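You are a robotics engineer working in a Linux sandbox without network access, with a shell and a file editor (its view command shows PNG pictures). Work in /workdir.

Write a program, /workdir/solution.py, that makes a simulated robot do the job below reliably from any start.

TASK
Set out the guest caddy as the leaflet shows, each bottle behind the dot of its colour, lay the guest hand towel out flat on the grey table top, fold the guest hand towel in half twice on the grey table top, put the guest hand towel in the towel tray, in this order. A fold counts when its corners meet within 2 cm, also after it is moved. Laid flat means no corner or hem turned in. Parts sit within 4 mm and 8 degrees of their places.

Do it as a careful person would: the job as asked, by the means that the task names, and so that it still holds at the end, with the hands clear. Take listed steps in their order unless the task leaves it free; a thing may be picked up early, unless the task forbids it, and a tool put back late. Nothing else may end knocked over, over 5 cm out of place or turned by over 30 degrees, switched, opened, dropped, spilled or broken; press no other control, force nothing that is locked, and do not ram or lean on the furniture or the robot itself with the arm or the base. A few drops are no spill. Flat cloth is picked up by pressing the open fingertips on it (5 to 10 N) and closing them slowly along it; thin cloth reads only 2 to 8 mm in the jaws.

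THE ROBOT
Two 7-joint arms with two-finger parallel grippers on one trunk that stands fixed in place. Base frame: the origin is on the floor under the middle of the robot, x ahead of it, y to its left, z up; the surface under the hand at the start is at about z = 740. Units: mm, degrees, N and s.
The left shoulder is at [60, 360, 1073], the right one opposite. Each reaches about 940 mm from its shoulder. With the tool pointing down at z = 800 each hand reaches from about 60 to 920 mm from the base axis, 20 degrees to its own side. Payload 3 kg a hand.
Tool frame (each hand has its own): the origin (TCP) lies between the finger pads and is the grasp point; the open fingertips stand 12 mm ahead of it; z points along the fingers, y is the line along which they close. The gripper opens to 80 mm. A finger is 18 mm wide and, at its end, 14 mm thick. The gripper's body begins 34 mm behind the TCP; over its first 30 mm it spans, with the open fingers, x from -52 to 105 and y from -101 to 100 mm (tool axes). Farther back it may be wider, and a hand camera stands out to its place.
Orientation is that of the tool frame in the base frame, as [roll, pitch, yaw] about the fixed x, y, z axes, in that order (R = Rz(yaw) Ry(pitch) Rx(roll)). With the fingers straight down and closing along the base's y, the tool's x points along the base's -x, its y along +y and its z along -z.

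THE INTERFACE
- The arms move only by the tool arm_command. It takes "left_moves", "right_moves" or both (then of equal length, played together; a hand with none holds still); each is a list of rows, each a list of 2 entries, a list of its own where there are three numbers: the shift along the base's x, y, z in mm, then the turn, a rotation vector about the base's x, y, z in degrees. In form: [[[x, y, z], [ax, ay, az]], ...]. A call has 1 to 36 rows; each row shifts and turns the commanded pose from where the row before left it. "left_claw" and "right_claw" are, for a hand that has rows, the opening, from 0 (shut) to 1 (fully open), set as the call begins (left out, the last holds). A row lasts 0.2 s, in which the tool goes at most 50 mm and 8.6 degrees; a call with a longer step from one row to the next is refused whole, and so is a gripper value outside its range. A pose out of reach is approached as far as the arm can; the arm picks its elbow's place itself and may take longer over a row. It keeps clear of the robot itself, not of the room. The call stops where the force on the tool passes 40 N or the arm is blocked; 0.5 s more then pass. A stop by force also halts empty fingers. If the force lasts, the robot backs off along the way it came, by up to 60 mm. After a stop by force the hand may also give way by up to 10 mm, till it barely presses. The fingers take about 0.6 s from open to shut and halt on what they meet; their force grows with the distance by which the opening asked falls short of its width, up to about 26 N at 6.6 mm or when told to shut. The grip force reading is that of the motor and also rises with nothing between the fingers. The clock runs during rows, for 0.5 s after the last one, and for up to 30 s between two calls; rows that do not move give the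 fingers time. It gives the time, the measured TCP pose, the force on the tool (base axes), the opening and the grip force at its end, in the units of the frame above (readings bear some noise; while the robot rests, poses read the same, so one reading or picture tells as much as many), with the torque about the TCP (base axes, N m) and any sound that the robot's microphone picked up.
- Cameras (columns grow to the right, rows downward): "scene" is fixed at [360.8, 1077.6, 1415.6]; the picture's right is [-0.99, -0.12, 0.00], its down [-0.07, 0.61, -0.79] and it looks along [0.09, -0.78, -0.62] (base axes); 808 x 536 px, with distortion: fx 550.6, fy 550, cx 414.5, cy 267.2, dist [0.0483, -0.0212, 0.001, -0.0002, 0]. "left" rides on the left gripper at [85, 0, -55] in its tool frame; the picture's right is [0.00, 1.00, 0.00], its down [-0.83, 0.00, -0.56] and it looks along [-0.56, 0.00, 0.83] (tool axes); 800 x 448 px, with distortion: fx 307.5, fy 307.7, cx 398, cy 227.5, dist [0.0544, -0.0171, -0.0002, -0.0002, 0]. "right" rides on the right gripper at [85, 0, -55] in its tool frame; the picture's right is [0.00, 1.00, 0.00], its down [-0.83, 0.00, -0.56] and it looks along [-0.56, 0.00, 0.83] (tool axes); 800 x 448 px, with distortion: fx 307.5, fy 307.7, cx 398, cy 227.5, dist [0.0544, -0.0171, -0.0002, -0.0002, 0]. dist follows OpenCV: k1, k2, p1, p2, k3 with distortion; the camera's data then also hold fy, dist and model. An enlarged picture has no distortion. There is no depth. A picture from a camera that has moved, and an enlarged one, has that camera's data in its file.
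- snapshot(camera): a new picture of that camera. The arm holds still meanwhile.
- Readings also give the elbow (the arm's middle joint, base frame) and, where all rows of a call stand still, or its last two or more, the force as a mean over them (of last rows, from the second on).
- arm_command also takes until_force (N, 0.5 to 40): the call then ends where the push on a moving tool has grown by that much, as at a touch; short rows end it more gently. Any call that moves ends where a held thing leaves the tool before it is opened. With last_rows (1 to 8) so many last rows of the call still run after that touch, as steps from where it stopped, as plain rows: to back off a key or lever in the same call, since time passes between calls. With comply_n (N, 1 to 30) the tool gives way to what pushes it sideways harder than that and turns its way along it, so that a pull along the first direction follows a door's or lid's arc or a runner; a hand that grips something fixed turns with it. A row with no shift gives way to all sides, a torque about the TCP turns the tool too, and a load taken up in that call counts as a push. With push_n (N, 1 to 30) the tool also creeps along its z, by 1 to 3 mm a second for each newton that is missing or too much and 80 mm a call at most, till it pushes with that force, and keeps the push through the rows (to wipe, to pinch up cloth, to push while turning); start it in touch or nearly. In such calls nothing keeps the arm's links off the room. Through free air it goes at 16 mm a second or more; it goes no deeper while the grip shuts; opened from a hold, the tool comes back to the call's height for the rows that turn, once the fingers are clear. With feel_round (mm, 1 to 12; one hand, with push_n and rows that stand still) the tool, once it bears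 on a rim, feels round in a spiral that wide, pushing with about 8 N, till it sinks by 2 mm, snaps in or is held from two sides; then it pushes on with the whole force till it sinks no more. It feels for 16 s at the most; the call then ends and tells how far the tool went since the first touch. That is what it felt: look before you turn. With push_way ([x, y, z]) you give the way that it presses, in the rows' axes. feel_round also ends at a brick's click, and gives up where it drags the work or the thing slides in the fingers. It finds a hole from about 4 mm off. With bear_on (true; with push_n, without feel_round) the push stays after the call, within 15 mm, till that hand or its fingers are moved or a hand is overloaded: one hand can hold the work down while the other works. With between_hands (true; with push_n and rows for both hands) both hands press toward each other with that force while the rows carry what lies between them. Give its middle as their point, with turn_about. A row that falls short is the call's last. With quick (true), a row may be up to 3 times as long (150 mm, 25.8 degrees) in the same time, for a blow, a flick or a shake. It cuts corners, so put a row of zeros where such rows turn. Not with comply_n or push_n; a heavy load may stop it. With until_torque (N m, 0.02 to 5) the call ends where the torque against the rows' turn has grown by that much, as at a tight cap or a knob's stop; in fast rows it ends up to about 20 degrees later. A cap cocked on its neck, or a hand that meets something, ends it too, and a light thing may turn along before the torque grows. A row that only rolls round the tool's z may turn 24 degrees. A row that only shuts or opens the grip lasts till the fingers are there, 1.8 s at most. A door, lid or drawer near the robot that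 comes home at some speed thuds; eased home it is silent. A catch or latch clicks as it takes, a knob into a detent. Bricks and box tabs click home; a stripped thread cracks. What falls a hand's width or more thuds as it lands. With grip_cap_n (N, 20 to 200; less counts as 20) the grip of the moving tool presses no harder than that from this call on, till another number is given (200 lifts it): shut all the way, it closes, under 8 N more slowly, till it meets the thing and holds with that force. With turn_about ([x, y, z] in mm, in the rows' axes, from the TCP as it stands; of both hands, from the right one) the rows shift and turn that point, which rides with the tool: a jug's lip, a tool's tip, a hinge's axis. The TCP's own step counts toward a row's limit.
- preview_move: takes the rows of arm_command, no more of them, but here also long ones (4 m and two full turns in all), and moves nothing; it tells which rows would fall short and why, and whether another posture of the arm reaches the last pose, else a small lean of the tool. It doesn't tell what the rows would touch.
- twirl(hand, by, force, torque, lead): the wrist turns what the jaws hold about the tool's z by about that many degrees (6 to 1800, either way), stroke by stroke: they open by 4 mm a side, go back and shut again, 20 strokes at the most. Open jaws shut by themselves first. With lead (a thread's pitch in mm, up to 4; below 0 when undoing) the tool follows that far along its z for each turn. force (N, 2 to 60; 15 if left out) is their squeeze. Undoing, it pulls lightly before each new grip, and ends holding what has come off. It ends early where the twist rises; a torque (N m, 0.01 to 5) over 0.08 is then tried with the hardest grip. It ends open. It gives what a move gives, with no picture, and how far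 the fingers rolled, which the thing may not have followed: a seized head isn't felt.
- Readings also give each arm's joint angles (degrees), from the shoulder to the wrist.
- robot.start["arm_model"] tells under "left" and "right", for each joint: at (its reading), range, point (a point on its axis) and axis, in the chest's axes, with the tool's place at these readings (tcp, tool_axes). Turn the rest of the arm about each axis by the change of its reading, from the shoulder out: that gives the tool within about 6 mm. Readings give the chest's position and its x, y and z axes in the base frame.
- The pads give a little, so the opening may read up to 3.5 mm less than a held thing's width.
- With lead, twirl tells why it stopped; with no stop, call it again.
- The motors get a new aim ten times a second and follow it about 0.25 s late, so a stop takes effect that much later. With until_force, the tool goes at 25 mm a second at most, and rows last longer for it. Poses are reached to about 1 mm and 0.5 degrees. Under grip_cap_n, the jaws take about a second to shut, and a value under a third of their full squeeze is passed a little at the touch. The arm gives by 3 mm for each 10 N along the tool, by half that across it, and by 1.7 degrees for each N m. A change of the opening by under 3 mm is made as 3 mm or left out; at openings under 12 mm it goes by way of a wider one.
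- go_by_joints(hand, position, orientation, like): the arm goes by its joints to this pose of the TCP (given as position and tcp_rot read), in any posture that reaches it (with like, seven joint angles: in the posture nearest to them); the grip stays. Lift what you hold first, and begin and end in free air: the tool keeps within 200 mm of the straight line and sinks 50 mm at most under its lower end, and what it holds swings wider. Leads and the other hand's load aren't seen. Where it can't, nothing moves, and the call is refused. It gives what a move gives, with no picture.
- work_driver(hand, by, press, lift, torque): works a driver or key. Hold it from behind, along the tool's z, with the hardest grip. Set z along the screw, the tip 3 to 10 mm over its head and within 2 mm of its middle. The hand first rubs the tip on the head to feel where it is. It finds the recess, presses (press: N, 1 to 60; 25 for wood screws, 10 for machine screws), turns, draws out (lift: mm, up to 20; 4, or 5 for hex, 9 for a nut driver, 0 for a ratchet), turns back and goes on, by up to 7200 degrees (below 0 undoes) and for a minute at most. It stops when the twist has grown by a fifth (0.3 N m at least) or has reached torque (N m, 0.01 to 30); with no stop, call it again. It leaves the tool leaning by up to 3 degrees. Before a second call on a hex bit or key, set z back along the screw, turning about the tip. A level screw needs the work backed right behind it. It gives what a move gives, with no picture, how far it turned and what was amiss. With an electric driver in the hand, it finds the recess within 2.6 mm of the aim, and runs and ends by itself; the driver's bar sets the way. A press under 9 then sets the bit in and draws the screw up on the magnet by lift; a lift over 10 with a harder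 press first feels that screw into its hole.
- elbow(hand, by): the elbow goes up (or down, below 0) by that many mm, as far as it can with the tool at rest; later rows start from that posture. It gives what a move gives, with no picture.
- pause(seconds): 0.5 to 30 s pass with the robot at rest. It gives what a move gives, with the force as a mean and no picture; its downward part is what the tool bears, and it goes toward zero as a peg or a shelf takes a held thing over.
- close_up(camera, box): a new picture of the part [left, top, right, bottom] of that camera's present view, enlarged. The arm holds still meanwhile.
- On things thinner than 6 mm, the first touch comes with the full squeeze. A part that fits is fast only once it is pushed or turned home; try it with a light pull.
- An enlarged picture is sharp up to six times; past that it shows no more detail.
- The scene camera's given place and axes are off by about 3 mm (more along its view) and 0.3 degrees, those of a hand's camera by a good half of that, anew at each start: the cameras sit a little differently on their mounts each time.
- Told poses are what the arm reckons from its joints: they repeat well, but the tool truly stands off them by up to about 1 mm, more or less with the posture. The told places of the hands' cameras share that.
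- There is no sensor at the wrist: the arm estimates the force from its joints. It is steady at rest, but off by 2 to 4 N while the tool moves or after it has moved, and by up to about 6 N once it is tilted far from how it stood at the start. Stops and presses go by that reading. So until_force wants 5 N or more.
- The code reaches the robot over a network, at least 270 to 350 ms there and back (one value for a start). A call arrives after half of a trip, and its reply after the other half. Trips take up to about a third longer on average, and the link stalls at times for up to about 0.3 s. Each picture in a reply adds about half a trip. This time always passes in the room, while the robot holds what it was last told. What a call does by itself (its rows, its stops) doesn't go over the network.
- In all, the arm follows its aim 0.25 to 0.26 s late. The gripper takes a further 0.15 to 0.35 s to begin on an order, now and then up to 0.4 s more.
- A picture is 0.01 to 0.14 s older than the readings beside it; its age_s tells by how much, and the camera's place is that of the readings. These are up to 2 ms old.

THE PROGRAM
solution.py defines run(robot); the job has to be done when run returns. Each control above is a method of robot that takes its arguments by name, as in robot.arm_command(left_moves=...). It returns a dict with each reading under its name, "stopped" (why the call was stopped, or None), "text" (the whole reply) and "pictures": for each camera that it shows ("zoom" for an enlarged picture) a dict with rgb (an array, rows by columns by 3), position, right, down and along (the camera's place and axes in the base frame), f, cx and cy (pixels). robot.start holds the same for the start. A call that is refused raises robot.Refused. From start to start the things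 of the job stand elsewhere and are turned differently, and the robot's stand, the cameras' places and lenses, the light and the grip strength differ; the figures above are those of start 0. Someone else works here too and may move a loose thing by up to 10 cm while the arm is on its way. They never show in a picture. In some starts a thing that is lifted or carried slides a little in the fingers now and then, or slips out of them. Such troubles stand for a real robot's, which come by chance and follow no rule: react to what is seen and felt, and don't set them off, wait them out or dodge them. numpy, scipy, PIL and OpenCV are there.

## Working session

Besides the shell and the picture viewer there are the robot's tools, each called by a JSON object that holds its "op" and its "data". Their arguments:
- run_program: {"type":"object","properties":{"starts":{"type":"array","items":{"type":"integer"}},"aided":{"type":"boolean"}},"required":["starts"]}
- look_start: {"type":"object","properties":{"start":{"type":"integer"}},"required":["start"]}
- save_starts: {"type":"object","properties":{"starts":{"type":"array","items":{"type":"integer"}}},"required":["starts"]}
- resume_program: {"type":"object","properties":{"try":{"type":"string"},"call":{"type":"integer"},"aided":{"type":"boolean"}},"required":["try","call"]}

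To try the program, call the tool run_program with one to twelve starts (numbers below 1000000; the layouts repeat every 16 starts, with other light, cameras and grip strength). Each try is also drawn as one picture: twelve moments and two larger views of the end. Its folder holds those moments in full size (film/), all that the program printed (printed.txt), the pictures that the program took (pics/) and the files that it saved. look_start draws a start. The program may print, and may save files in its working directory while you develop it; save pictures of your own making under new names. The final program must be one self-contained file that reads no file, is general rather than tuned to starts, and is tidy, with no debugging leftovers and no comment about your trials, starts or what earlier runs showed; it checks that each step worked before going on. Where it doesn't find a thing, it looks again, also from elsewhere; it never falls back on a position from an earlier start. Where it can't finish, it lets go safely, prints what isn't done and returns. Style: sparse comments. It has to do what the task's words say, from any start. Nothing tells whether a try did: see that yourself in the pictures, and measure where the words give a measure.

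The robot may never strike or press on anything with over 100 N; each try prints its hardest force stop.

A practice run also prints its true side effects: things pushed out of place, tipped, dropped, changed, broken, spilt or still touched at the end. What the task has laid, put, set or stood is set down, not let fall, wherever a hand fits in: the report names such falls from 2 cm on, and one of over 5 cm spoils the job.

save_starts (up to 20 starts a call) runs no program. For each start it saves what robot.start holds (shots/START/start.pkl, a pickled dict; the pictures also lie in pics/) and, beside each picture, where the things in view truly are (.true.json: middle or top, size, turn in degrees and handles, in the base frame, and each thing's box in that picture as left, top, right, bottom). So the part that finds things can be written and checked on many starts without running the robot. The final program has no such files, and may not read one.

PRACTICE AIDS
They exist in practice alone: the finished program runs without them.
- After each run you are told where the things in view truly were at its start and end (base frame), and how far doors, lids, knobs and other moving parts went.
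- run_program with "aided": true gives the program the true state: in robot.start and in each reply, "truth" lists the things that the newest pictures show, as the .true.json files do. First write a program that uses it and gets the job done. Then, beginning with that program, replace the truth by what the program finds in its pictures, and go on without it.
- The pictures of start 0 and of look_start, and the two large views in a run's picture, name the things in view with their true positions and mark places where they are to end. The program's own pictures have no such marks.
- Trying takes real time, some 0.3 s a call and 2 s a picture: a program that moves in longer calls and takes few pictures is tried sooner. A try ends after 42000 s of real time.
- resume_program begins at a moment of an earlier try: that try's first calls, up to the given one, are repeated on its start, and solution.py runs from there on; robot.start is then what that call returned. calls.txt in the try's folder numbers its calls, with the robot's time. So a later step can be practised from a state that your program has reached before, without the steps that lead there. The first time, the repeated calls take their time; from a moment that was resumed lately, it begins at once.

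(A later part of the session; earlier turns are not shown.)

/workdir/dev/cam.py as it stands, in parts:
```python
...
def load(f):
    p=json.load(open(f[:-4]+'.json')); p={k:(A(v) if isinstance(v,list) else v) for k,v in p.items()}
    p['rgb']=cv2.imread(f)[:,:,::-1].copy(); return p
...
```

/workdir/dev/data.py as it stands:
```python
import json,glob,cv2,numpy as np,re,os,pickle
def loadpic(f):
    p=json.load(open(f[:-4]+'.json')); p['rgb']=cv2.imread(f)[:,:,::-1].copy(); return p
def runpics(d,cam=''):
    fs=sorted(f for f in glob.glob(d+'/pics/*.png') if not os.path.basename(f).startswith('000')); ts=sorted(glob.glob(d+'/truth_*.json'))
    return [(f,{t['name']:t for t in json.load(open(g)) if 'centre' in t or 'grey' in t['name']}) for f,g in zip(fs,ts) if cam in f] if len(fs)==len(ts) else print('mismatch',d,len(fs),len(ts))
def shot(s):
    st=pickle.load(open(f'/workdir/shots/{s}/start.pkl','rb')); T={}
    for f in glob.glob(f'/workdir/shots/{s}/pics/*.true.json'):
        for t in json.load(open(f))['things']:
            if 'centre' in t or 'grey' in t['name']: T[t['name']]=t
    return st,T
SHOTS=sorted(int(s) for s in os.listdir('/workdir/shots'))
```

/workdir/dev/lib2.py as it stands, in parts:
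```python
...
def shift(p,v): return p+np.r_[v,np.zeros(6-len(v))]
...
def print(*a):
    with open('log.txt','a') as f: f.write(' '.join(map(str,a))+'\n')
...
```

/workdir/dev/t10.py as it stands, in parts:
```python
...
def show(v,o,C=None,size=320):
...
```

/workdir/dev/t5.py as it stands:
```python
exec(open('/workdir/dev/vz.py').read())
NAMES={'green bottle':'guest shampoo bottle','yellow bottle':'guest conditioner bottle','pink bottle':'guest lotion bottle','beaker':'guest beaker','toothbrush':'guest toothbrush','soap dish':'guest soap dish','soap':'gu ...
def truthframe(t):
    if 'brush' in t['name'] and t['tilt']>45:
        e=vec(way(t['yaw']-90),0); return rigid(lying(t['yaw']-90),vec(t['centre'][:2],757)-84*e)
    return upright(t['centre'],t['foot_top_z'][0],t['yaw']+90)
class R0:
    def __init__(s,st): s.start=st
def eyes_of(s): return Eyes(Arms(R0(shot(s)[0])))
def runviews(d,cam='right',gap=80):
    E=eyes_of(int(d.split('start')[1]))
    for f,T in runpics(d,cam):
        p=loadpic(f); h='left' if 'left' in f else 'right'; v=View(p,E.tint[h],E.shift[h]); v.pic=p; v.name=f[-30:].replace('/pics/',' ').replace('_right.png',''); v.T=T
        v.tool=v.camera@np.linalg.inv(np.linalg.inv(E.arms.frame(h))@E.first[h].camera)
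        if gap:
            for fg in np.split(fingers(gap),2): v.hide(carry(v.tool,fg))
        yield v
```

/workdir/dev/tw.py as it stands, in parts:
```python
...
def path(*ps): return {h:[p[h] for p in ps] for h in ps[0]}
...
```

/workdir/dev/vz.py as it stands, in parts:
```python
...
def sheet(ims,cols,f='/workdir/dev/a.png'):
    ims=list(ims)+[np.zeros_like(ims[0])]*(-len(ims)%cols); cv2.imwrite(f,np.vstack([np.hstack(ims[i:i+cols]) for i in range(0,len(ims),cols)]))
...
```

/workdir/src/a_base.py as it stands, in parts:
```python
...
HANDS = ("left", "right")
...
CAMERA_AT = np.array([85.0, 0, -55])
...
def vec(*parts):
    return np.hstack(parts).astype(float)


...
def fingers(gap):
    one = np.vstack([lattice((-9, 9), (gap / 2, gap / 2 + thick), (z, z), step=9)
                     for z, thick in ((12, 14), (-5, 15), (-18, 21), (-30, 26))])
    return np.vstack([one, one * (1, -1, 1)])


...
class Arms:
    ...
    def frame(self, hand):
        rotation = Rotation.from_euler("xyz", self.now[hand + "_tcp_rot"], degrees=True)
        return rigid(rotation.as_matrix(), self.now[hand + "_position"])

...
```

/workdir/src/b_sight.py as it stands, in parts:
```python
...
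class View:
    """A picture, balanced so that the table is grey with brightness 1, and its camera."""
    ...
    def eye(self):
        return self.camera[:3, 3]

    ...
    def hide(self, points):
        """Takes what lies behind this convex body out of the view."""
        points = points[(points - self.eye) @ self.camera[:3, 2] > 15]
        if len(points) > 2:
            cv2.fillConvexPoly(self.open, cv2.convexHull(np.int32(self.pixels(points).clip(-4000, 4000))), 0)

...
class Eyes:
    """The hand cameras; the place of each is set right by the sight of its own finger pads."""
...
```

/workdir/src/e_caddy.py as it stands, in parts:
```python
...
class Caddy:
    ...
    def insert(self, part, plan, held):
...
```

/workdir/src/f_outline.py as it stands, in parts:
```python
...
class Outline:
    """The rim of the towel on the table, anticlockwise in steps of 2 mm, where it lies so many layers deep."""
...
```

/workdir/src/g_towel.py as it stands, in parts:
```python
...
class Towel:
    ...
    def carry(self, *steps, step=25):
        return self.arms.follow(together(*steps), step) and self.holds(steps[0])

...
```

```bash
cd /workdir; cat dev/vz.py | head -30; cat > dev/tv.py <<'E'
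import sys
exec(open('/workdir/dev/t10.py').read().split("if __name__")[0])
# usage: tv.py run start[,start] [size] : outline + truth overlay of each towel view
def views(d):
    s=int(d.split('start')[1]); pics={h:loadpic(f'{d}/pics/000_{h}.png') for h in HANDS}
    st=dict(pictures=pics)
    for h in HANDS:
        p=pics[h]; cam=np.column_stack([p[k] for k in('right','down','along')]); loc=np.array([[0,1,0],[-.829,0,-.559],[-.559,0,.829]]).T
        R=cam@loc.T; st[h+'_tcp_rot']=Rotation.from_matrix(R).as_euler('xyz',degrees=True); st[h+'_position']=vec(p['position'])-R@CAMERA_AT; st[h+'_finger_gap']=80
    E=Eyes(Arms(R0(shot(s)[0] if s in SHOTS else st)))
    ts=sorted(glob.glob(d+'/truth_*.json')); fs=sorted(f for f in glob.glob(d+'/pics/*.png') if '/000_' not in f)
    for i,f in enumerate(fs):
        p=loadpic(f); h='left' if 'left' in f else 'right'; v=View(p,E.tint[h],E.shift[h]); v.pic=p; v.C=None; v.name=f'{s}:{os.path.basename(f)[:5]}'; v.hand=h
        if len(ts)==len(fs):
            T={t['name']:t for t in json.load(open(ts[i])) if 'centre' in t}; v.name=f'{s}:{ts[i][-8:-5]}{h[0]}'; v.T=T
            if 'guest hand towel' in T: v.C=np.array(T['guest hand towel']['own_corners'],float)
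        v.tool=v.camera@np.linalg.inv(np.linalg.inv(E.arms.frame(h))@E.first[h].camera)
        for fg in np.split(fingers(80),2): v.hide(carry(v.tool,fg))
        yield v
if __name__=='__main__':
    ims=[]; size=int(sys.argv[3]) if len(sys.argv)>3 else 300
    for s in sys.argv[2].split(','):
        for v in list(views(f'/workdir/runs/{sys.argv[1]}_start{s}'))[2:]:
            o=Outline(v)
            if o.area and v.eye[2]>1080: ims.append(show(v,o,v.C,size))
    sheet(ims,1800//size)
E
python dev/tv.py 019 3,6,9,14
```

```text
import sys; sys.path.insert(0,'/workdir/dev')
from data import *
import time
np.set_printoptions(suppress=True,precision=2,linewidth=220)
for f in sorted(glob.glob('/workdir/src/[a-c]_*.py')): exec(open(f).read())
def draw(im,view,shape,frame,col=(0,0,255),k=1,o=(0,0)):
    _,px,_,_=shape.edges(view,frame)
    for p in px: cv2.circle(im,tuple(np.int32(((p-o+.5)*k-.5)*16).tolist()),12,col,-1,cv2.LINE_AA,4)
def crop(pic,view,items,size=400,margin=12):
    px=np.vstack([s.edges(view,F)[1] for s,F in items]+[view.pixels(items[0][1][None,:3,3]).clip(0,[800,448])]); c=(px.min(0)+px.max(0))/2; r=np.ptp(px,axis=0).max()/2+margin; k=size/2/r; o=c-r
    im=cv2.warpAffine(pic['rgb'][:,:,::-1].copy(),np.array([[k,0,(.5-o[0])*k-.5],[0,k,(.5-o[1])*k-.5]]),(size,size),flags=cv2.INTER_CUBIC)
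    for s,F in items: draw(im,view,s,F,k=k,o=o)
    return im
def sheet(ims,cols,f='/workdir/dev/a.png'):
    ims=list(ims)+[np.zeros_like(ims[0])]*(-len(ims)%cols); cv2.imwrite(f,np.vstack([np.hstack(ims[i:i+cols]) for i in range(0,len(ims),cols)]))
def label(im,t): cv2.putText(im,t,(4,16),0,0.5,(255,0,0),2); return im
def tool(st,h): return rigid(Rotation.from_euler('xyz',st[h+'_tcp_rot'],degrees=True).as_matrix(),st[h+'_position'])
```

View /workdir/dev/a.png

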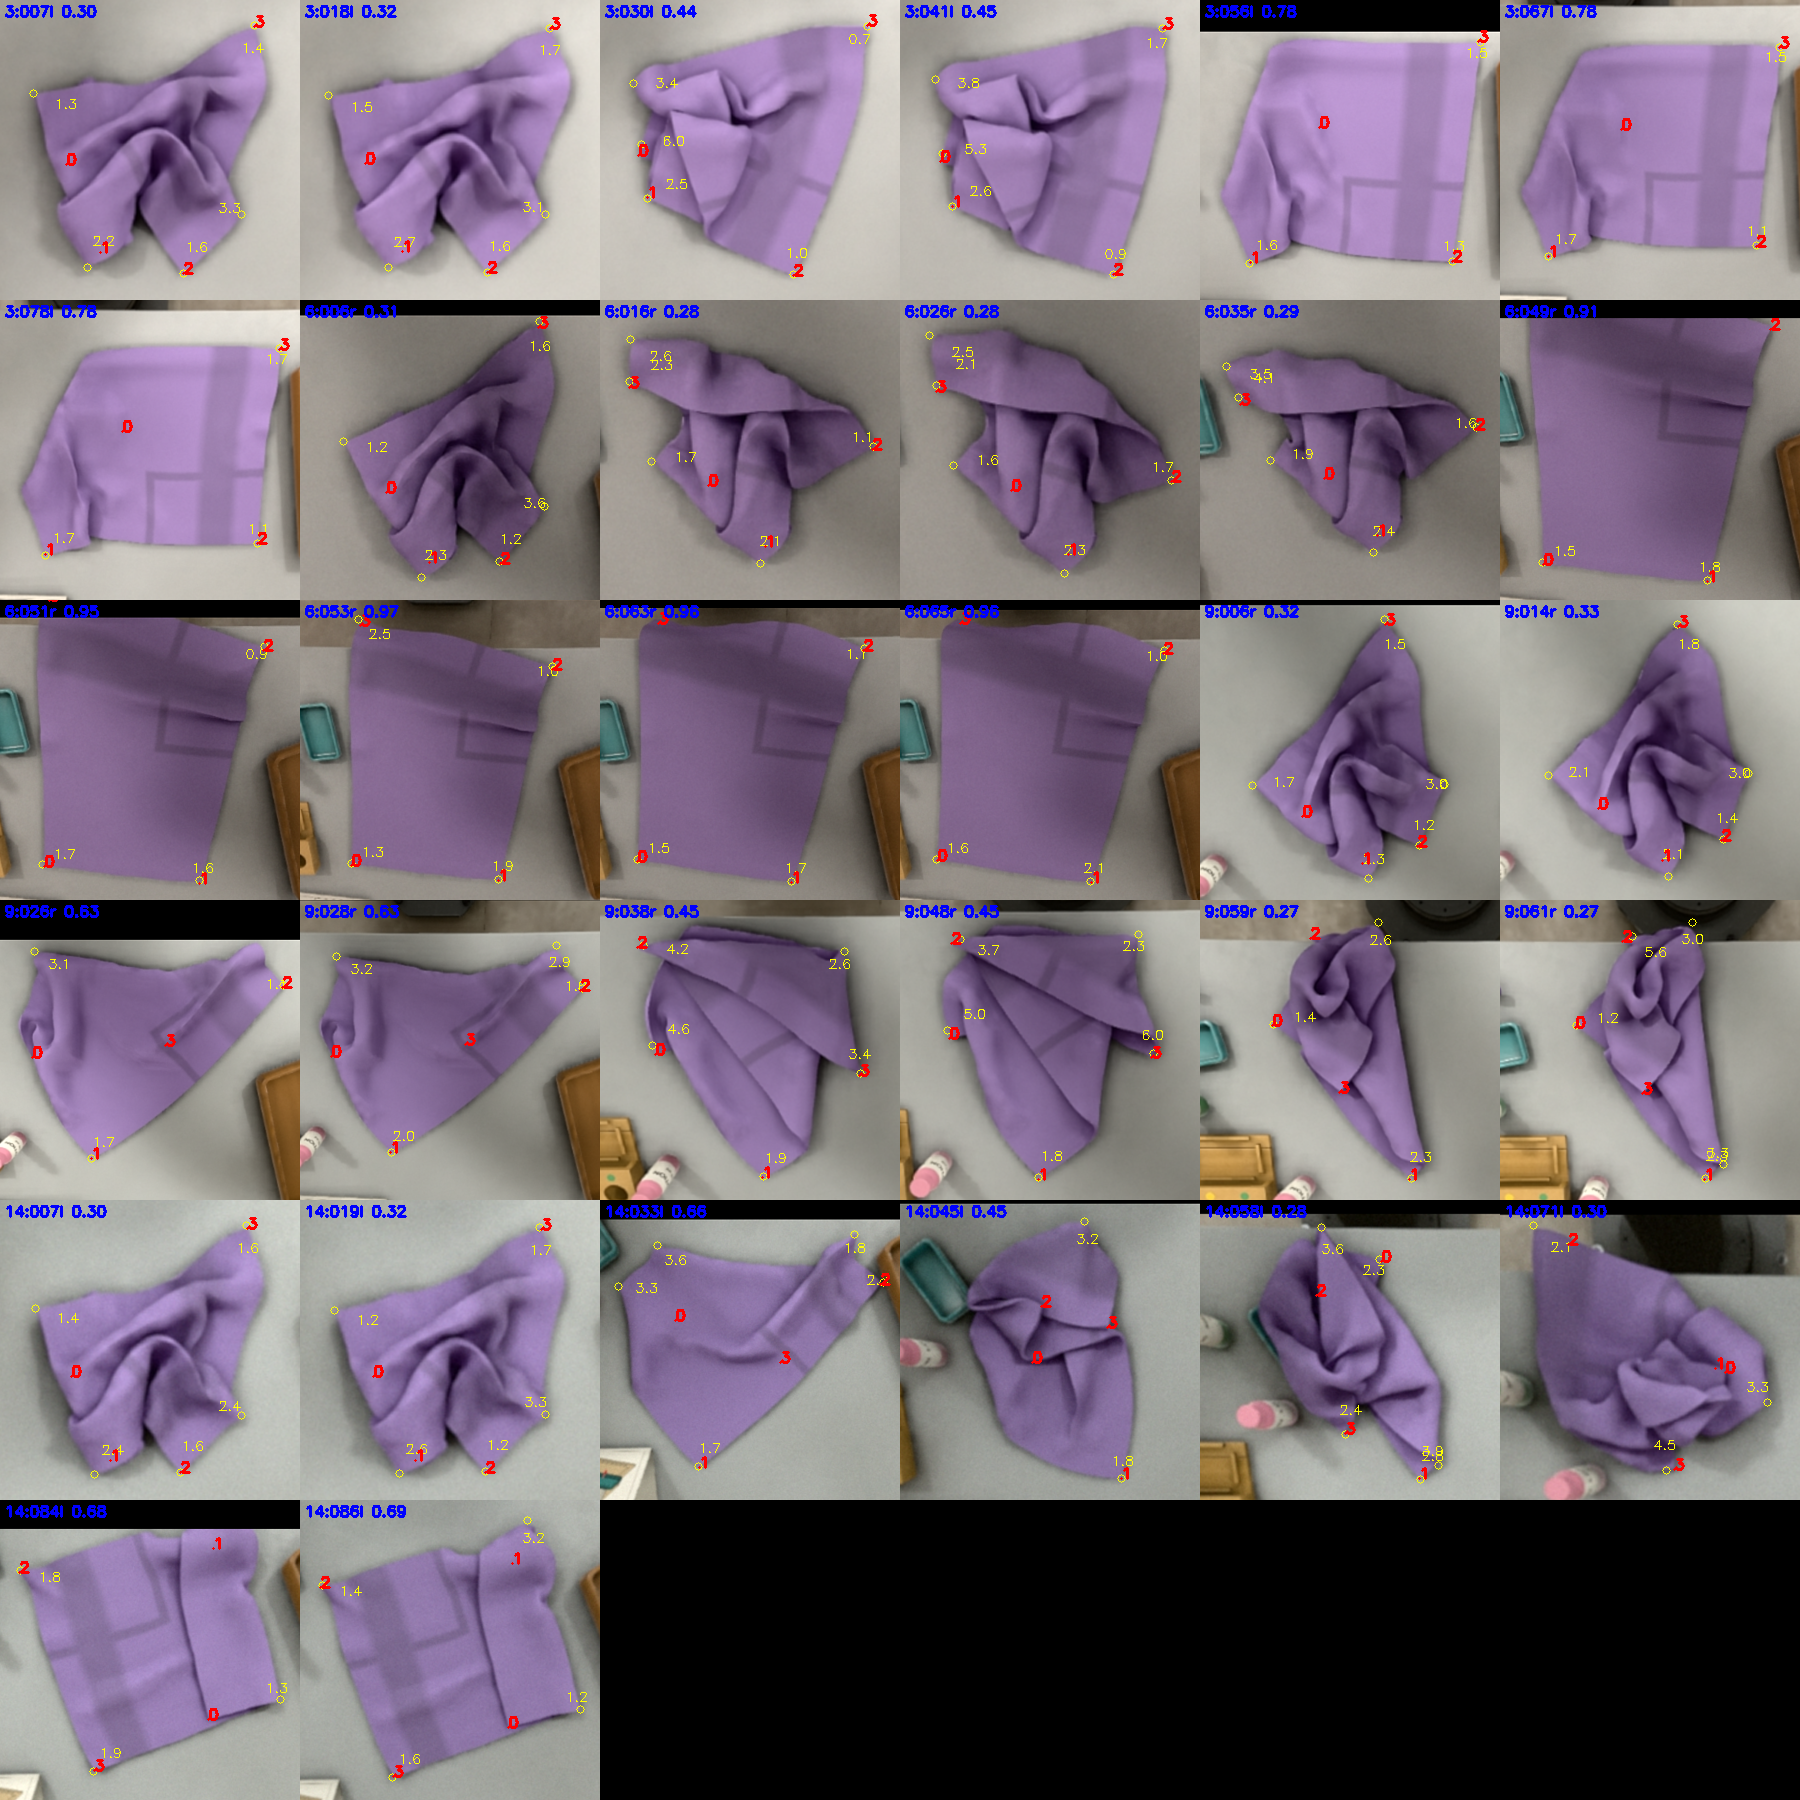

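```bash
cd /workdir; cat > /tmp/z.py <<'E'
import sys; sys.argv=['','']
exec(open('/workdir/dev/tv.py').read().split("if __name__")[0])
ims=[]
for s in (3,9,14):
    v=list(views(f'/workdir/runs/019_start{s}'))[2]; o=Outline(v); im=show(v,o,v.C,600); ims.append(cv2.convertScaleAbs(im,alpha=1.5,beta=-60))
sheet(ims,3)
E
python /tmp/z.py; python - <<'E'
import sys; sys.path.insert(0,'/workdir/dev')
from data import *
for s in range(16):
    t=shot(s)[1]['guest hand towel']; C=np.array(t['own_corners']); m=np.array(t['centre'])
    a=np.degrees(np.arctan2(*(C[3]-m)[1::-1])); R=np.array([[np.cos(np.radians(a)),np.sin(np.radians(a))],[-np.sin(np.radians(a)),np.cos(np.radians(a))]])
    print(s,m[:2],round(a),np.int32((C[:,:2]-C[3,:2])@R.T).tolist(),C[:,2],t['top_z'])
E
ls runs/00[2-7]*/pics | grep -c zoom
```

```text
0 [465. 258.] 156 [[-218, 49], [-260, -41], [-216, -115], [0, 0]] [743. 743. 743. 744.] 809.0
1 [665.  56.] 173 [[-228, 55], [-279, -18], [-209, -136], [0, 0]] [743. 743. 743. 751.] 819.0
2 [534. -11.] 168 [[-226, 53], [-271, -35], [-212, -127], [0, 0]] [743. 743. 743. 748.] 814.0
3 [467. 102.] 137 [[-221, 51], [-267, -36], [-220, -120], [0, 0]] [743. 743. 743. 748.] 807.0
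4 [595.  -6.] 125 [[-218, 37], [-310, -30], [-235, -39], [0, 0]] [743. 758. 778. 765.] 820.0
5 [ 586. -165.] 166 [[-225, 54], [-271, -33], [-220, -121], [0, 0]] [743. 743. 743. 750.] 812.0
6 [559.  25.] 148 [[-218, 51], [-266, -38], [-219, -115], [0, 0]] [743. 743. 743. 752.] 809.0
7 [560. 168.] 156 [[-224, 51], [-266, -38], [-211, -124], [0, 0]] [743. 743. 743. 750.] 807.0
8 [535. 144.] 163 [[-221, 49], [-264, -33], [-211, -119], [0, 0]] [743. 743. 773. 744.] 815.0
9 [541.  -4.] 166 [[-228, 52], [-276, -41], [-231, -110], [0, 0]] [743. 743. 743. 750.] 810.0
10 [576. -14.] 152 [[-217, 51], [-267, -36], [-210, -121], [0, 0]] [743. 743. 743. 747.] 811.0
11 [600. -21.] 159 [[-220, 46], [-257, -42], [-214, -115], [0, 0]] [743. 743. 743. 752.] 809.0
12 [524. 149.] 166 [[-224, 52], [-268, -33], [-218, -121], [0, 0]] [743. 743. 743. 750.] 811.0
13 [417. 142.] 143 [[-214, 52], [-262, -40], [-220, -114], [0, 0]] [743. 743. 743. 749.] 806.0
14 [445. 213.] 142 [[-217, 51], [-263, -39], [-225, -111], [0, 0]] [743. 743. 743. 748.] 806.0
15 [552.  33.] 154 [[-222, 47], [-261, -40], [-210, -122], [0, 0]] [743. 743. 743. 745.] 810.0
20Traceback (most recent call last):
  File "/tmp/z.py", line 2, in <module>
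    exec(open('/workdir/dev/tv.py').read().split("if __name__")[0])
    ~~~~^^^^^^^^^^^^^^^^^^^^^^^^^^^^^^^^^^^^^^^^^^^^^^^^^^^^^^^^^^^
  File "<string>", line 2
    exec(open('/workdir/dev/t10.py').read().split("
                                                  ^
SyntaxError: unterminated string literal (detected at line 2)
```

View /workdir/dev/a.png

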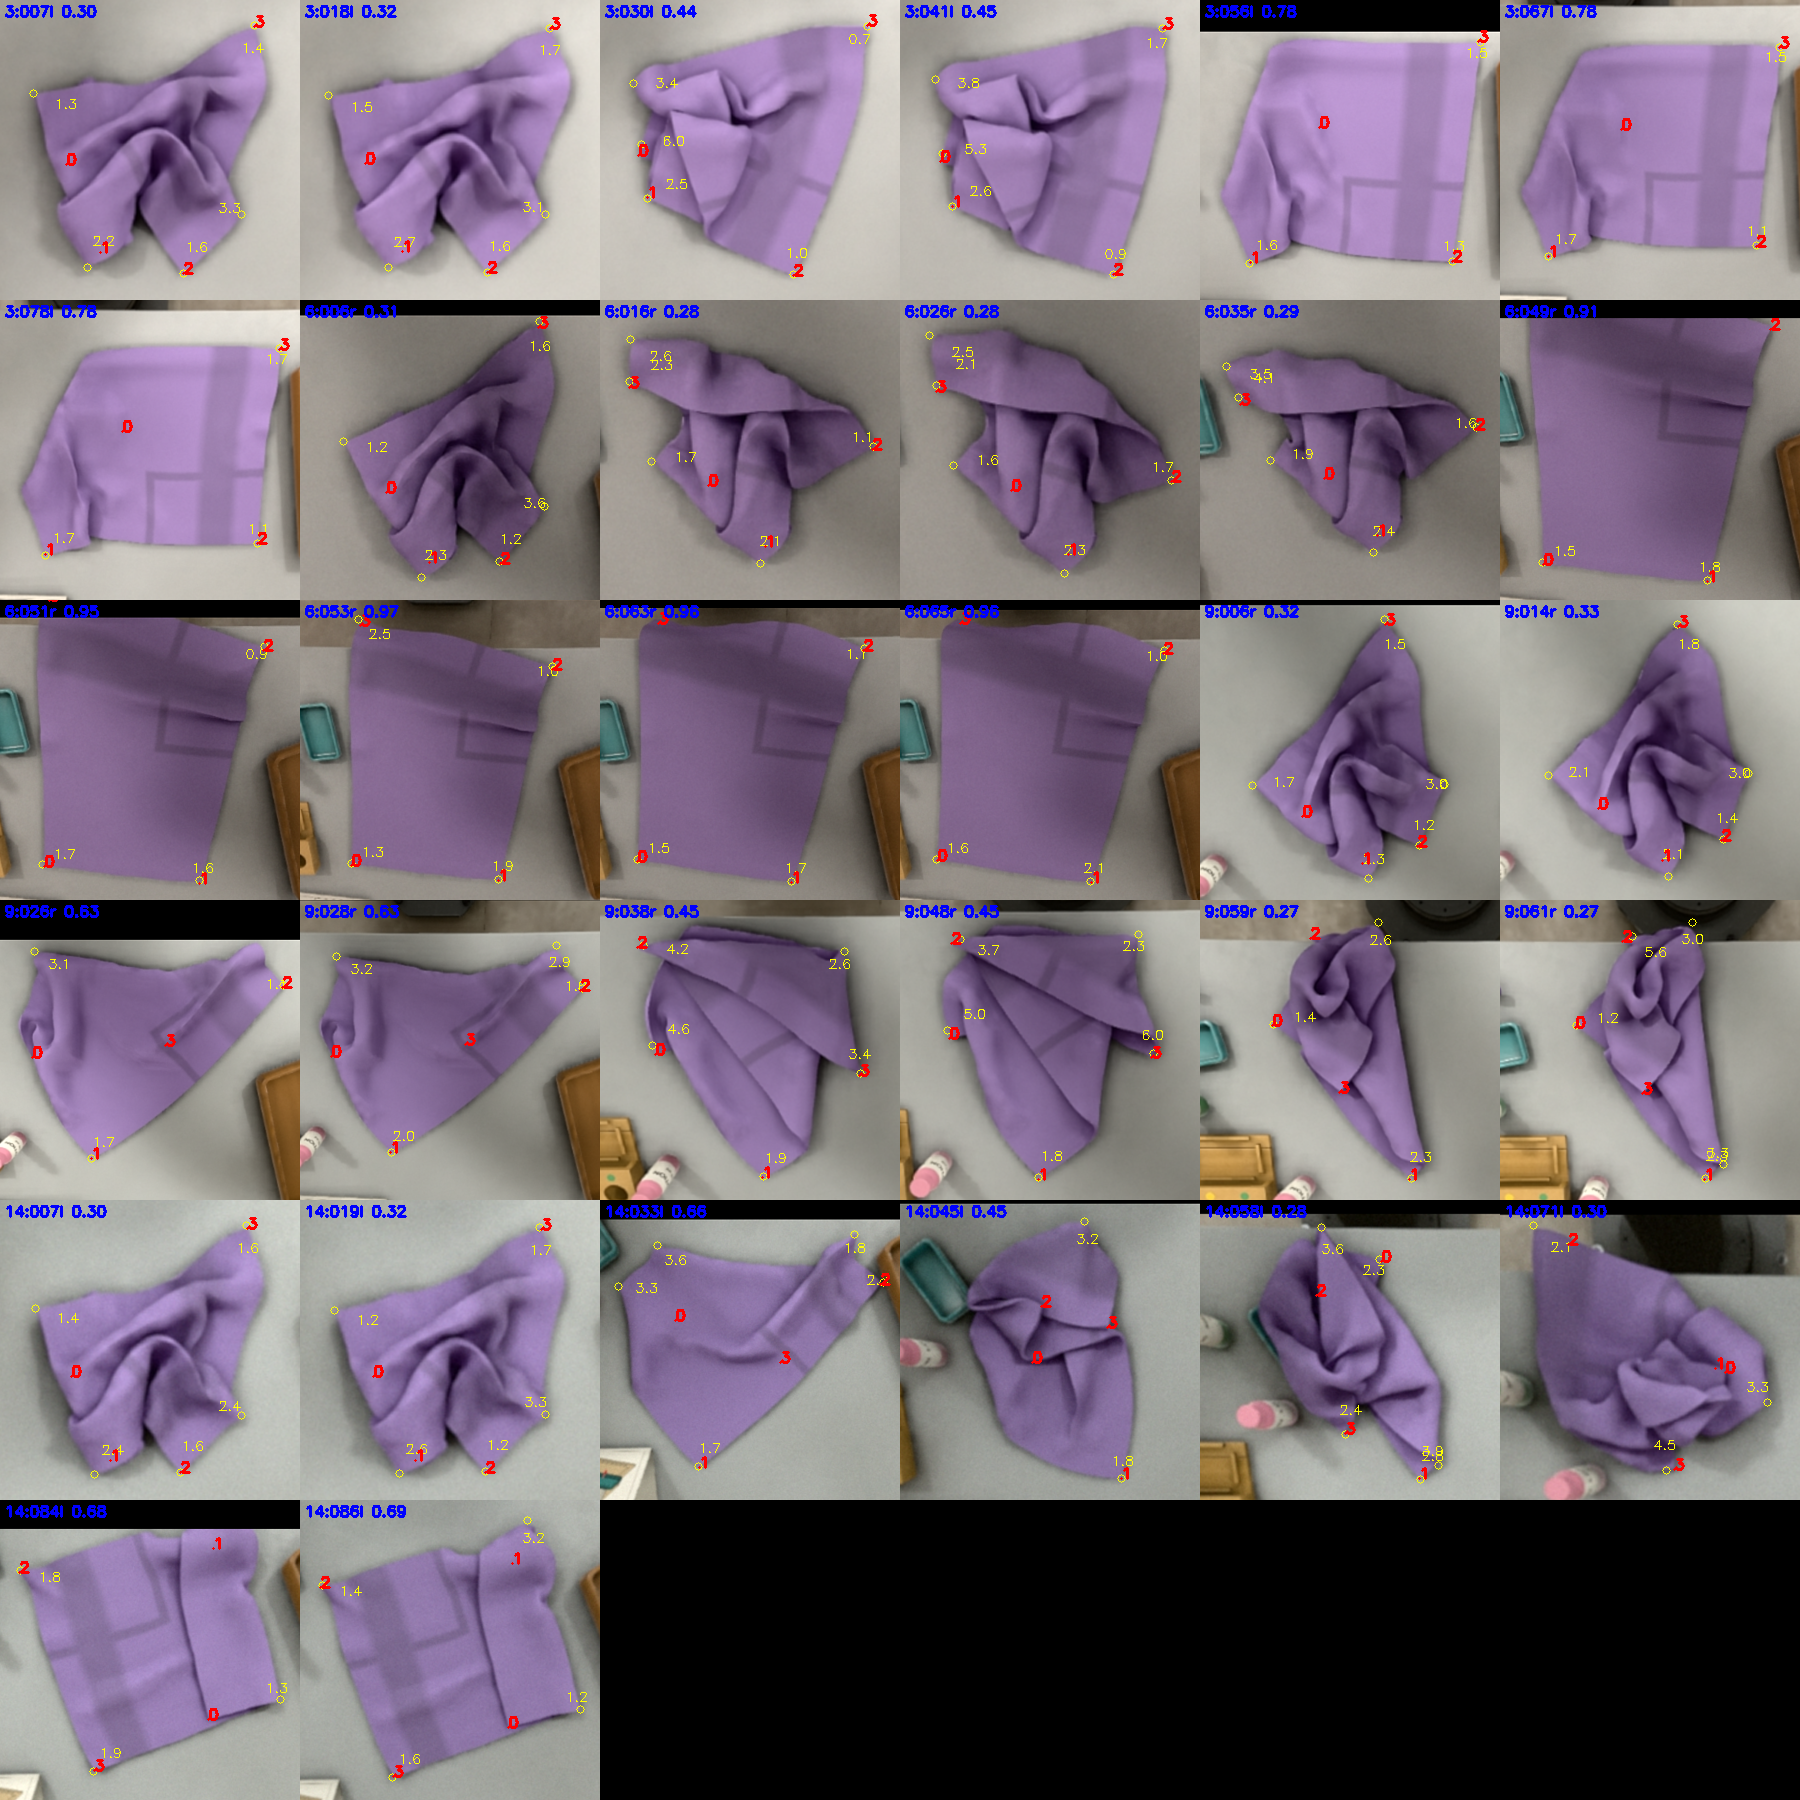

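```bash
cd /workdir; sed -i 's/split("if __name__")/split("if __na"+"me__")/' dev/tv.py; python /tmp/z.py
```

```text
(no output)
```

View /workdir/dev/a.png

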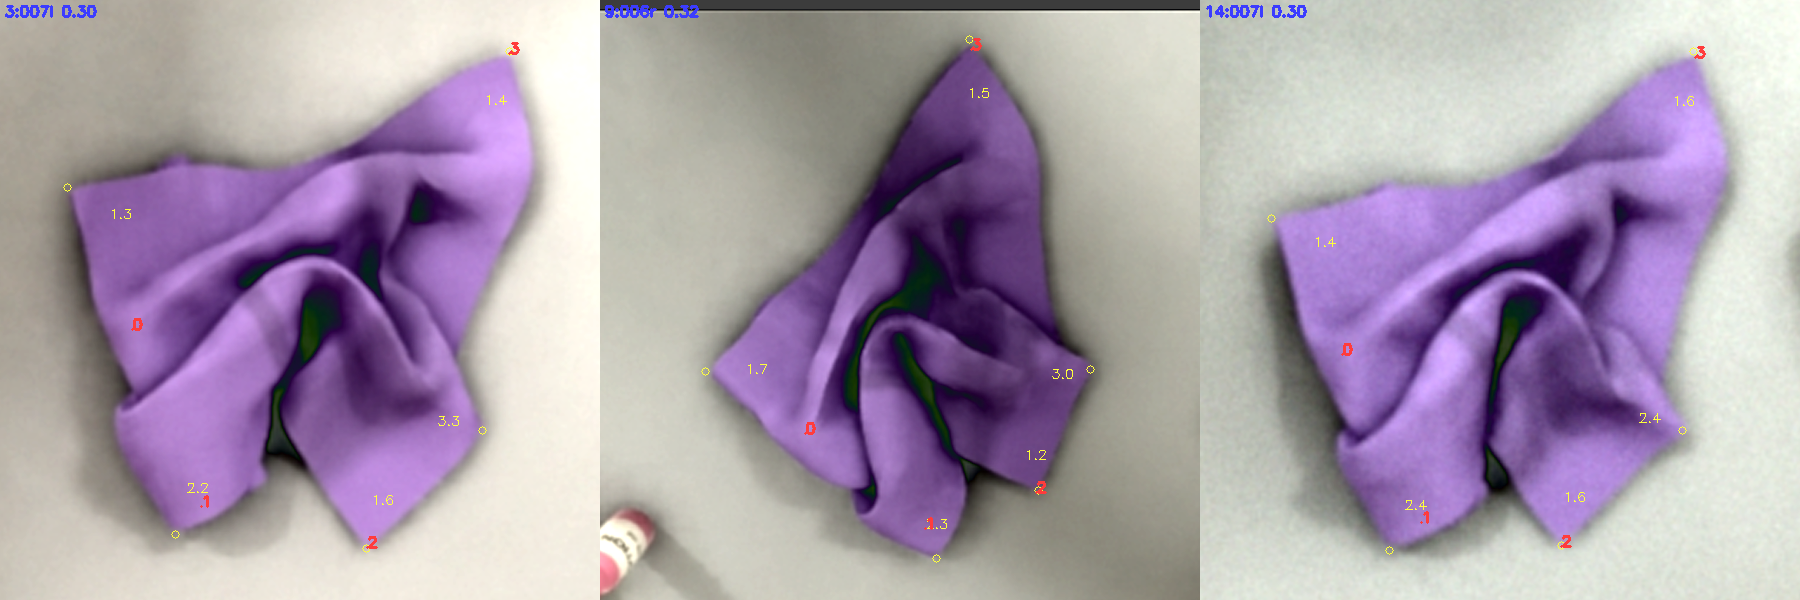

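```bash
cd /workdir; for r in 010 011 012 013 016 017; do echo "== $r"; for d in runs/${r}_*; do n=$(grep -c "left the tool" $d/log.txt); [ $n -gt 0 ] && echo -n "${d##*start}: $(grep 'left the tool' $d/log.txt | awk '{print $2,$3}' | tr '\n' ',' ) of $(tail -1 $d/calls.txt | awk '{print $2}') | "; done; echo; done; cat runs/012_start9/log.txt 2>/dev/null | cut -c1-200 | head -30; ls -d runs/012* runs/011* | tr '\n' ' '
```

```text
== 010
10: 34.7 stopped,34.7 stopped, of 49.6 | 6: 39.4 stopped,39.4 stopped, of 79.1 | 
== 011
11: 84.6 stopped, of 112.3 | 41: 84.0 stopped, of 95.7 | 59: 87.9 stopped, of 97.3 | 9: 14.1 stopped, of 50.1 | 
== 012
1: 41.6 stopped, of 57.8 | 
== 013
105: 79.6 stopped, of 96.6 | 
== 016

== 017
19: 37 72.9,293 623.1, of 756.5 | 24: 71 128.5, of 408.4 | 26: 15 35.0,56 105.7, of 305.3 | 30: 125 255.3, of 362.7 | 
start 0 0.0 ([[577, -67, 743], [646, 13, 743], [619, 90, 743], [368, 39, 750]], 0.31, 810.0)
  PRESS 11.1 [(759.5, [-1.0, 0.3, 2.3])] [(755.9, [-0.5, -2.2, 5.8])] -> [2.9] [22.9]
dragged 111 22.8 ([[577, -67, 743], [645, 13, 743], [517, 125, 744], [411, -128, 771]], 0.3, 810.0)
  PRESS 35.0 [(755.2, [0.0, 0.8, 7.1]), (753.2, [0.4, -1.0, 0.4])] [(755.3, [0.6, -0.9, 5.5]), (752.3, [1.2, -2.9, 5.3])] -> [4.7, 2.9] [23.4, 22.9]
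laid 347 56.7 ([[758, -169, 743], [774, 127, 743], [387, 161, 760], [354, -120, 748]], 0.94, 765.0)
  PRESS 67.9 [(755.6, [1.0, -1.0, 3.2]), (756.0, [0.3, -1.5, 5.0])] [(755.5, [-0.8, 1.6, 6.1]), (756.0, [0.6, -0.7, 5.7])] -> [5.5, 4.2] [21.7, 22.8]
apex 437 71.8 ([[668, -143, 743], [675, 150, 743], [426, 165, 921], [393, -116, 913]], 0.67, 939.0)
far pred [624.   -4.3]
far [671.5   3.5] -1.368580806953127
fold1 538 89.4 ([[674, -143, 743], [676, 154, 743], [698, 144, 757], [678, -140, 765]], 0.5, 765.0)
ERR1 left [22.2 -9.5] right [ 3.9 -3.1]
quad {(1, 1): array([702.2, 132.8]), (1, -1): array([ 684.3, -122.2]), (-1, 1): array([491.3, 162. ]), (-1, -1): array([ 479.3, -142.8])}
FOLD2 28 13
  PRESS 106.2 [(761.5, [1.1, 0.7, 5.6]), (761.3, [-2.4, -0.7, 5.5])] [(757.0, [-1.1, 2.3, 7.3]), (759.3, [-1.7, 1.1, 5.5])] -> [2.9, 4.7] [21.6, 19.1]
apex2 643 108.8 ([[684, -126, 743], [562, 102, 743], [682, 42, 878], [692, -118, 764]], 0.34, 883.0)
 left 108.8 [673.0, 43.0, 878.8, -188.2, -15.4, -5.3] F [0.7, 0.8, -1.3] gap 2.9 21.7
 right 108.8 [492.3, 22.7, 879.3, -8.2, 14.9, -5.5] F [-0.6, 0.0, -1.2] gap 3.1 15.5
  NOTE 113.0 left hand out of reach, approached as far as the arm can row 9 (row 9: the arm is stretched; short by 6.0 mm and 0.0 degrees)
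  SHORT 113.0 24 {'left': (array([ 672.,  -91.,  799., -188.,  -15.,    0.]), array([ 672., -110.,  784., -188.,  -15.,    0.]), [26.6, 80.1, 26.3, 29.3, -17.8, 85.0, -149.6]), 'right': (array([ 491.,
down2 686 113.0 ([[685, -125, 743], [548, 32, 747], [681, -93, 798], [692, -117, 765]], 0.27, 802.0)
fold2 739 125.9 ([[685, -125, 743], [548, 32, 744], [699, -111, 762], [700, -117, 757]], 0.28, 786.0)
ERR2 [[27.0, -45.0], [-110.0, 112.0], [41.0, -31.0], [42.0, -37.0]]
size 230.77456523935513 185.21913715345835
TRAY 52 10
  PRESS 135.9 [(765.4, [0.0, 0.9, 2.1])] [(765.6, [-0.4, -1.3, 6.0])] -> [14.3] [16.2]
hang 888 138.8 ([[646, -26, 802], [558, -47, 979], [660, -48, 825], [657, -53, 800]], 0.1, 993.0)
 left 138.8 [586.1, -80.1, 971.7, -0.2, -0.1, -9.5] F [0.7, -0.1, -2.1] gap 10.7 23.0
in 986 148.5 ([[686, 410, 749], [566, 449, 785], [686, 361, 749], [695, 339, 749]], 0.25, 824.0)
end 1017 154.5 ([[686, 410, 749], [543, 449, 764], [686, 361, 749], [695, 339, 749]], 0.28, 825.0)
ERR3 [[34.0, 20.0], [-110.0, 59.0], [34.0, -29.0], [42.0, -51.0]]
runs/011_start0 runs/011_start11 runs/011_start16 runs/011_start25 runs/011_start27 runs/011_start32 runs/011_start41 runs/011_start43 runs/011_start57 runs/011_start59 runs/011_start75 runs/011_start9 runs/012_start1 runs/012_start11 runs/012_start13 runs/012_start22 runs/012_start25 runs/012_start27 runs/012_start38 runs/012_start41 runs/012_start43 runs/012_start57 runs/012_start6 runs/012_start9 
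```

```bash
cd /workdir; cat dev/faketowel.py; cat dev/sites.py; cat dev/lg.sh
```

```text
# smoke test of a towel experiment: python dev/faketowel.py exp.py layouts...
exec(open('/workdir/dev/sites.py').read())
exp=sys.argv[1]
for f in('dbg.py','c3.py'): exec(open('/workdir/dev/'+f).read())
def log(*a):
    if a[0]=='CRASH' or a[0]=='BAD' or VERB: print(*a)
VERB='-v' in sys.argv
exec(compile(open('/workdir/dev/'+exp).read(),exp,'exec'))
_Bench=Bench; _follow=Arms.follow
def follow(s,paths,*a,**k):
    for h,ps in paths.items():
        ps=[s.pose(h)]+list(ps)
        for a0,b0 in zip(ps,ps[1:]):
            bad=[p for p in np.linspace(a0,b0,5)[1:] if strain(h,p)==math.inf or crowding(p,50,B.blocks())==math.inf and p[2]>775]
            if bad: log('BAD',[f.name for f in traceback.extract_stack()[-6:-1] if f.name!='g'][-3:],h,bad[0],round(stretch(h,bad[0])),round(bad[0][3]-azimuth(h,bad[0])+45*SIDE[h])); break
    return _follow(s,paths,*a,**k)
import traceback; Arms.follow=follow
def after(name,fn,before=False):
    f=getattr(Towel,name)
    def g(s,*a,**k):
        if before: fn(s,*a)
        r=f(s,*a,**k)
        if not before: fn(s,*a)
        return r
    setattr(Towel,name,g)
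def setp(p): R.poly=np.array(p,float)
after('drag',lambda s,*a:setp(s.near+[(250,0),(100,130),(40,-150)]))
after('lay',lambda s,*a:setp(level_quad(s.near,400)))
def pulled(s,st,p):
    if p.layers==1: setp(level_quad(s.far-(200,0),200))
after('take_hem',pulled)
def half(s,st,p,*a):
    if p.layers==2: d=np.sign((st.targets['left']-st.starts['left'])[1]); q=level_quad(s.far-(200,0),200); q[q[:,1]*d<s.far[1]*d,1]=s.far[1]; setp(q)
after('fold',half)
def snapshot(s,camera,f=Fake.snapshot):
    r=f(s,camera); p=r['pictures'][camera]; v=View(p); im=np.full((448,800,3),150,np.uint8)
    pts=np.vstack([np.linspace(a,b,30) for a,b in zip(s.poly,np.roll(s.poly,-1,0))]); cv2.fillPoly(im,[np.int32(v.pixels(at_height(pts,746)).clip(-3000,3000))],(125,90,150))
    p['rgb']=np.uint8(im*B.eyes.tint[camera]); c=at_height(np.resize(s.poly,(4,2)),743).tolist()
    SPY.truth['guest hand towel']=dict(own_corners=c,lies_open=1,top_z=750); return r
Fake.snapshot=snapshot
for n in [int(a) for a in sys.argv[2:] if a.isdigit()]:
    Bench=_Bench; R,B=bench(n); R.parts=[]; t=R.T['guest hand towel']; R.poly=np.array(t['corners'])[:,:2]
    def Bench(robot): B.arms.robot=robot; B.get_bearings=lambda:None; return B
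    print('layout',n); run(R); print('  t',round(R.t))
__name__='x'; exec(open('/workdir/dev/fake.py').read())
import time
def bench(n):
    R=Fake(n); b=Bench(R); T=R.T; b.caddy=upright(T['guest caddy']['centre']); t=T.get('caddy leaflet') or dict(centre=vec(T['guest caddy']['centre'][:2])+(230,40),yaw=-90)
    b.leaflet=upright(vec(t['centre'][:2])-96.5*way(t['yaw']+90),740,t['yaw']+90); b.edge=T['grey table top']['top'][0]-350; t=T['towel tray']; b.tray=upright(t['centre'],740,t['yaw']+90)
    t=T['toothbrush rest']; b.rest=[Block(t['centre'],758,(40,16),t['yaw'])]
    for p,y in zip(b.parts,(98,54,10)): p.seat=vec(36.5,y,8)
    for p in b.parts: p.frame=b.caddy@rigid(np.eye(3),p.seat); p.home=True
    return R,b
if sys.argv[0].endswith('sites.py'):
  for n in range(16):
    R,b=bench(n); T=Towel(b); t0=time.time(); T.choose_site(); bl=b.blocks()
    rim=lattice((0,LENGTH),(-WIDTH/2,WIDTH/2),step=25); clear=min(x.beside(rim+T.near).min() for x in bl)
    s1=T.first_stroke(level_quad(T.near,400),T.far,bl); s2=T.second_stroke(level_quad(T.far-(200,0),200),bl)
    print(n,'edge',b.edge,T.near,T.far,'clear',round(clear),'| f1',round(s1.cost,0),s1.pitches and list(s1.pitches.values()),'| f2',round(s2.cost,0),s2.pitches and list(s2.pitches.values()),'far',max(HANDS,key=lambda h:s2.starts[h][0]),'dir',np.sign(s2.targets['left']-s2.starts['left'])[1],round(time.time()-t0,1))
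#!/bin/bash
# lg.sh RUN START PATTERN : condensed log lines
grep -v "STOP.*changed by as much\|FINAL\| detect .*err\| lower -> \(-\?[0-3]\.\)\|carrying_height\|spot_caddy True\|refit.*True" runs/$1_start$2/log.txt | sed 's/  */ /g; s/\[0\.[0-9., ]*\]//; s/; the commanded.*//' | grep -i "${3:-.}" | cut -c1-${4:-170}
```

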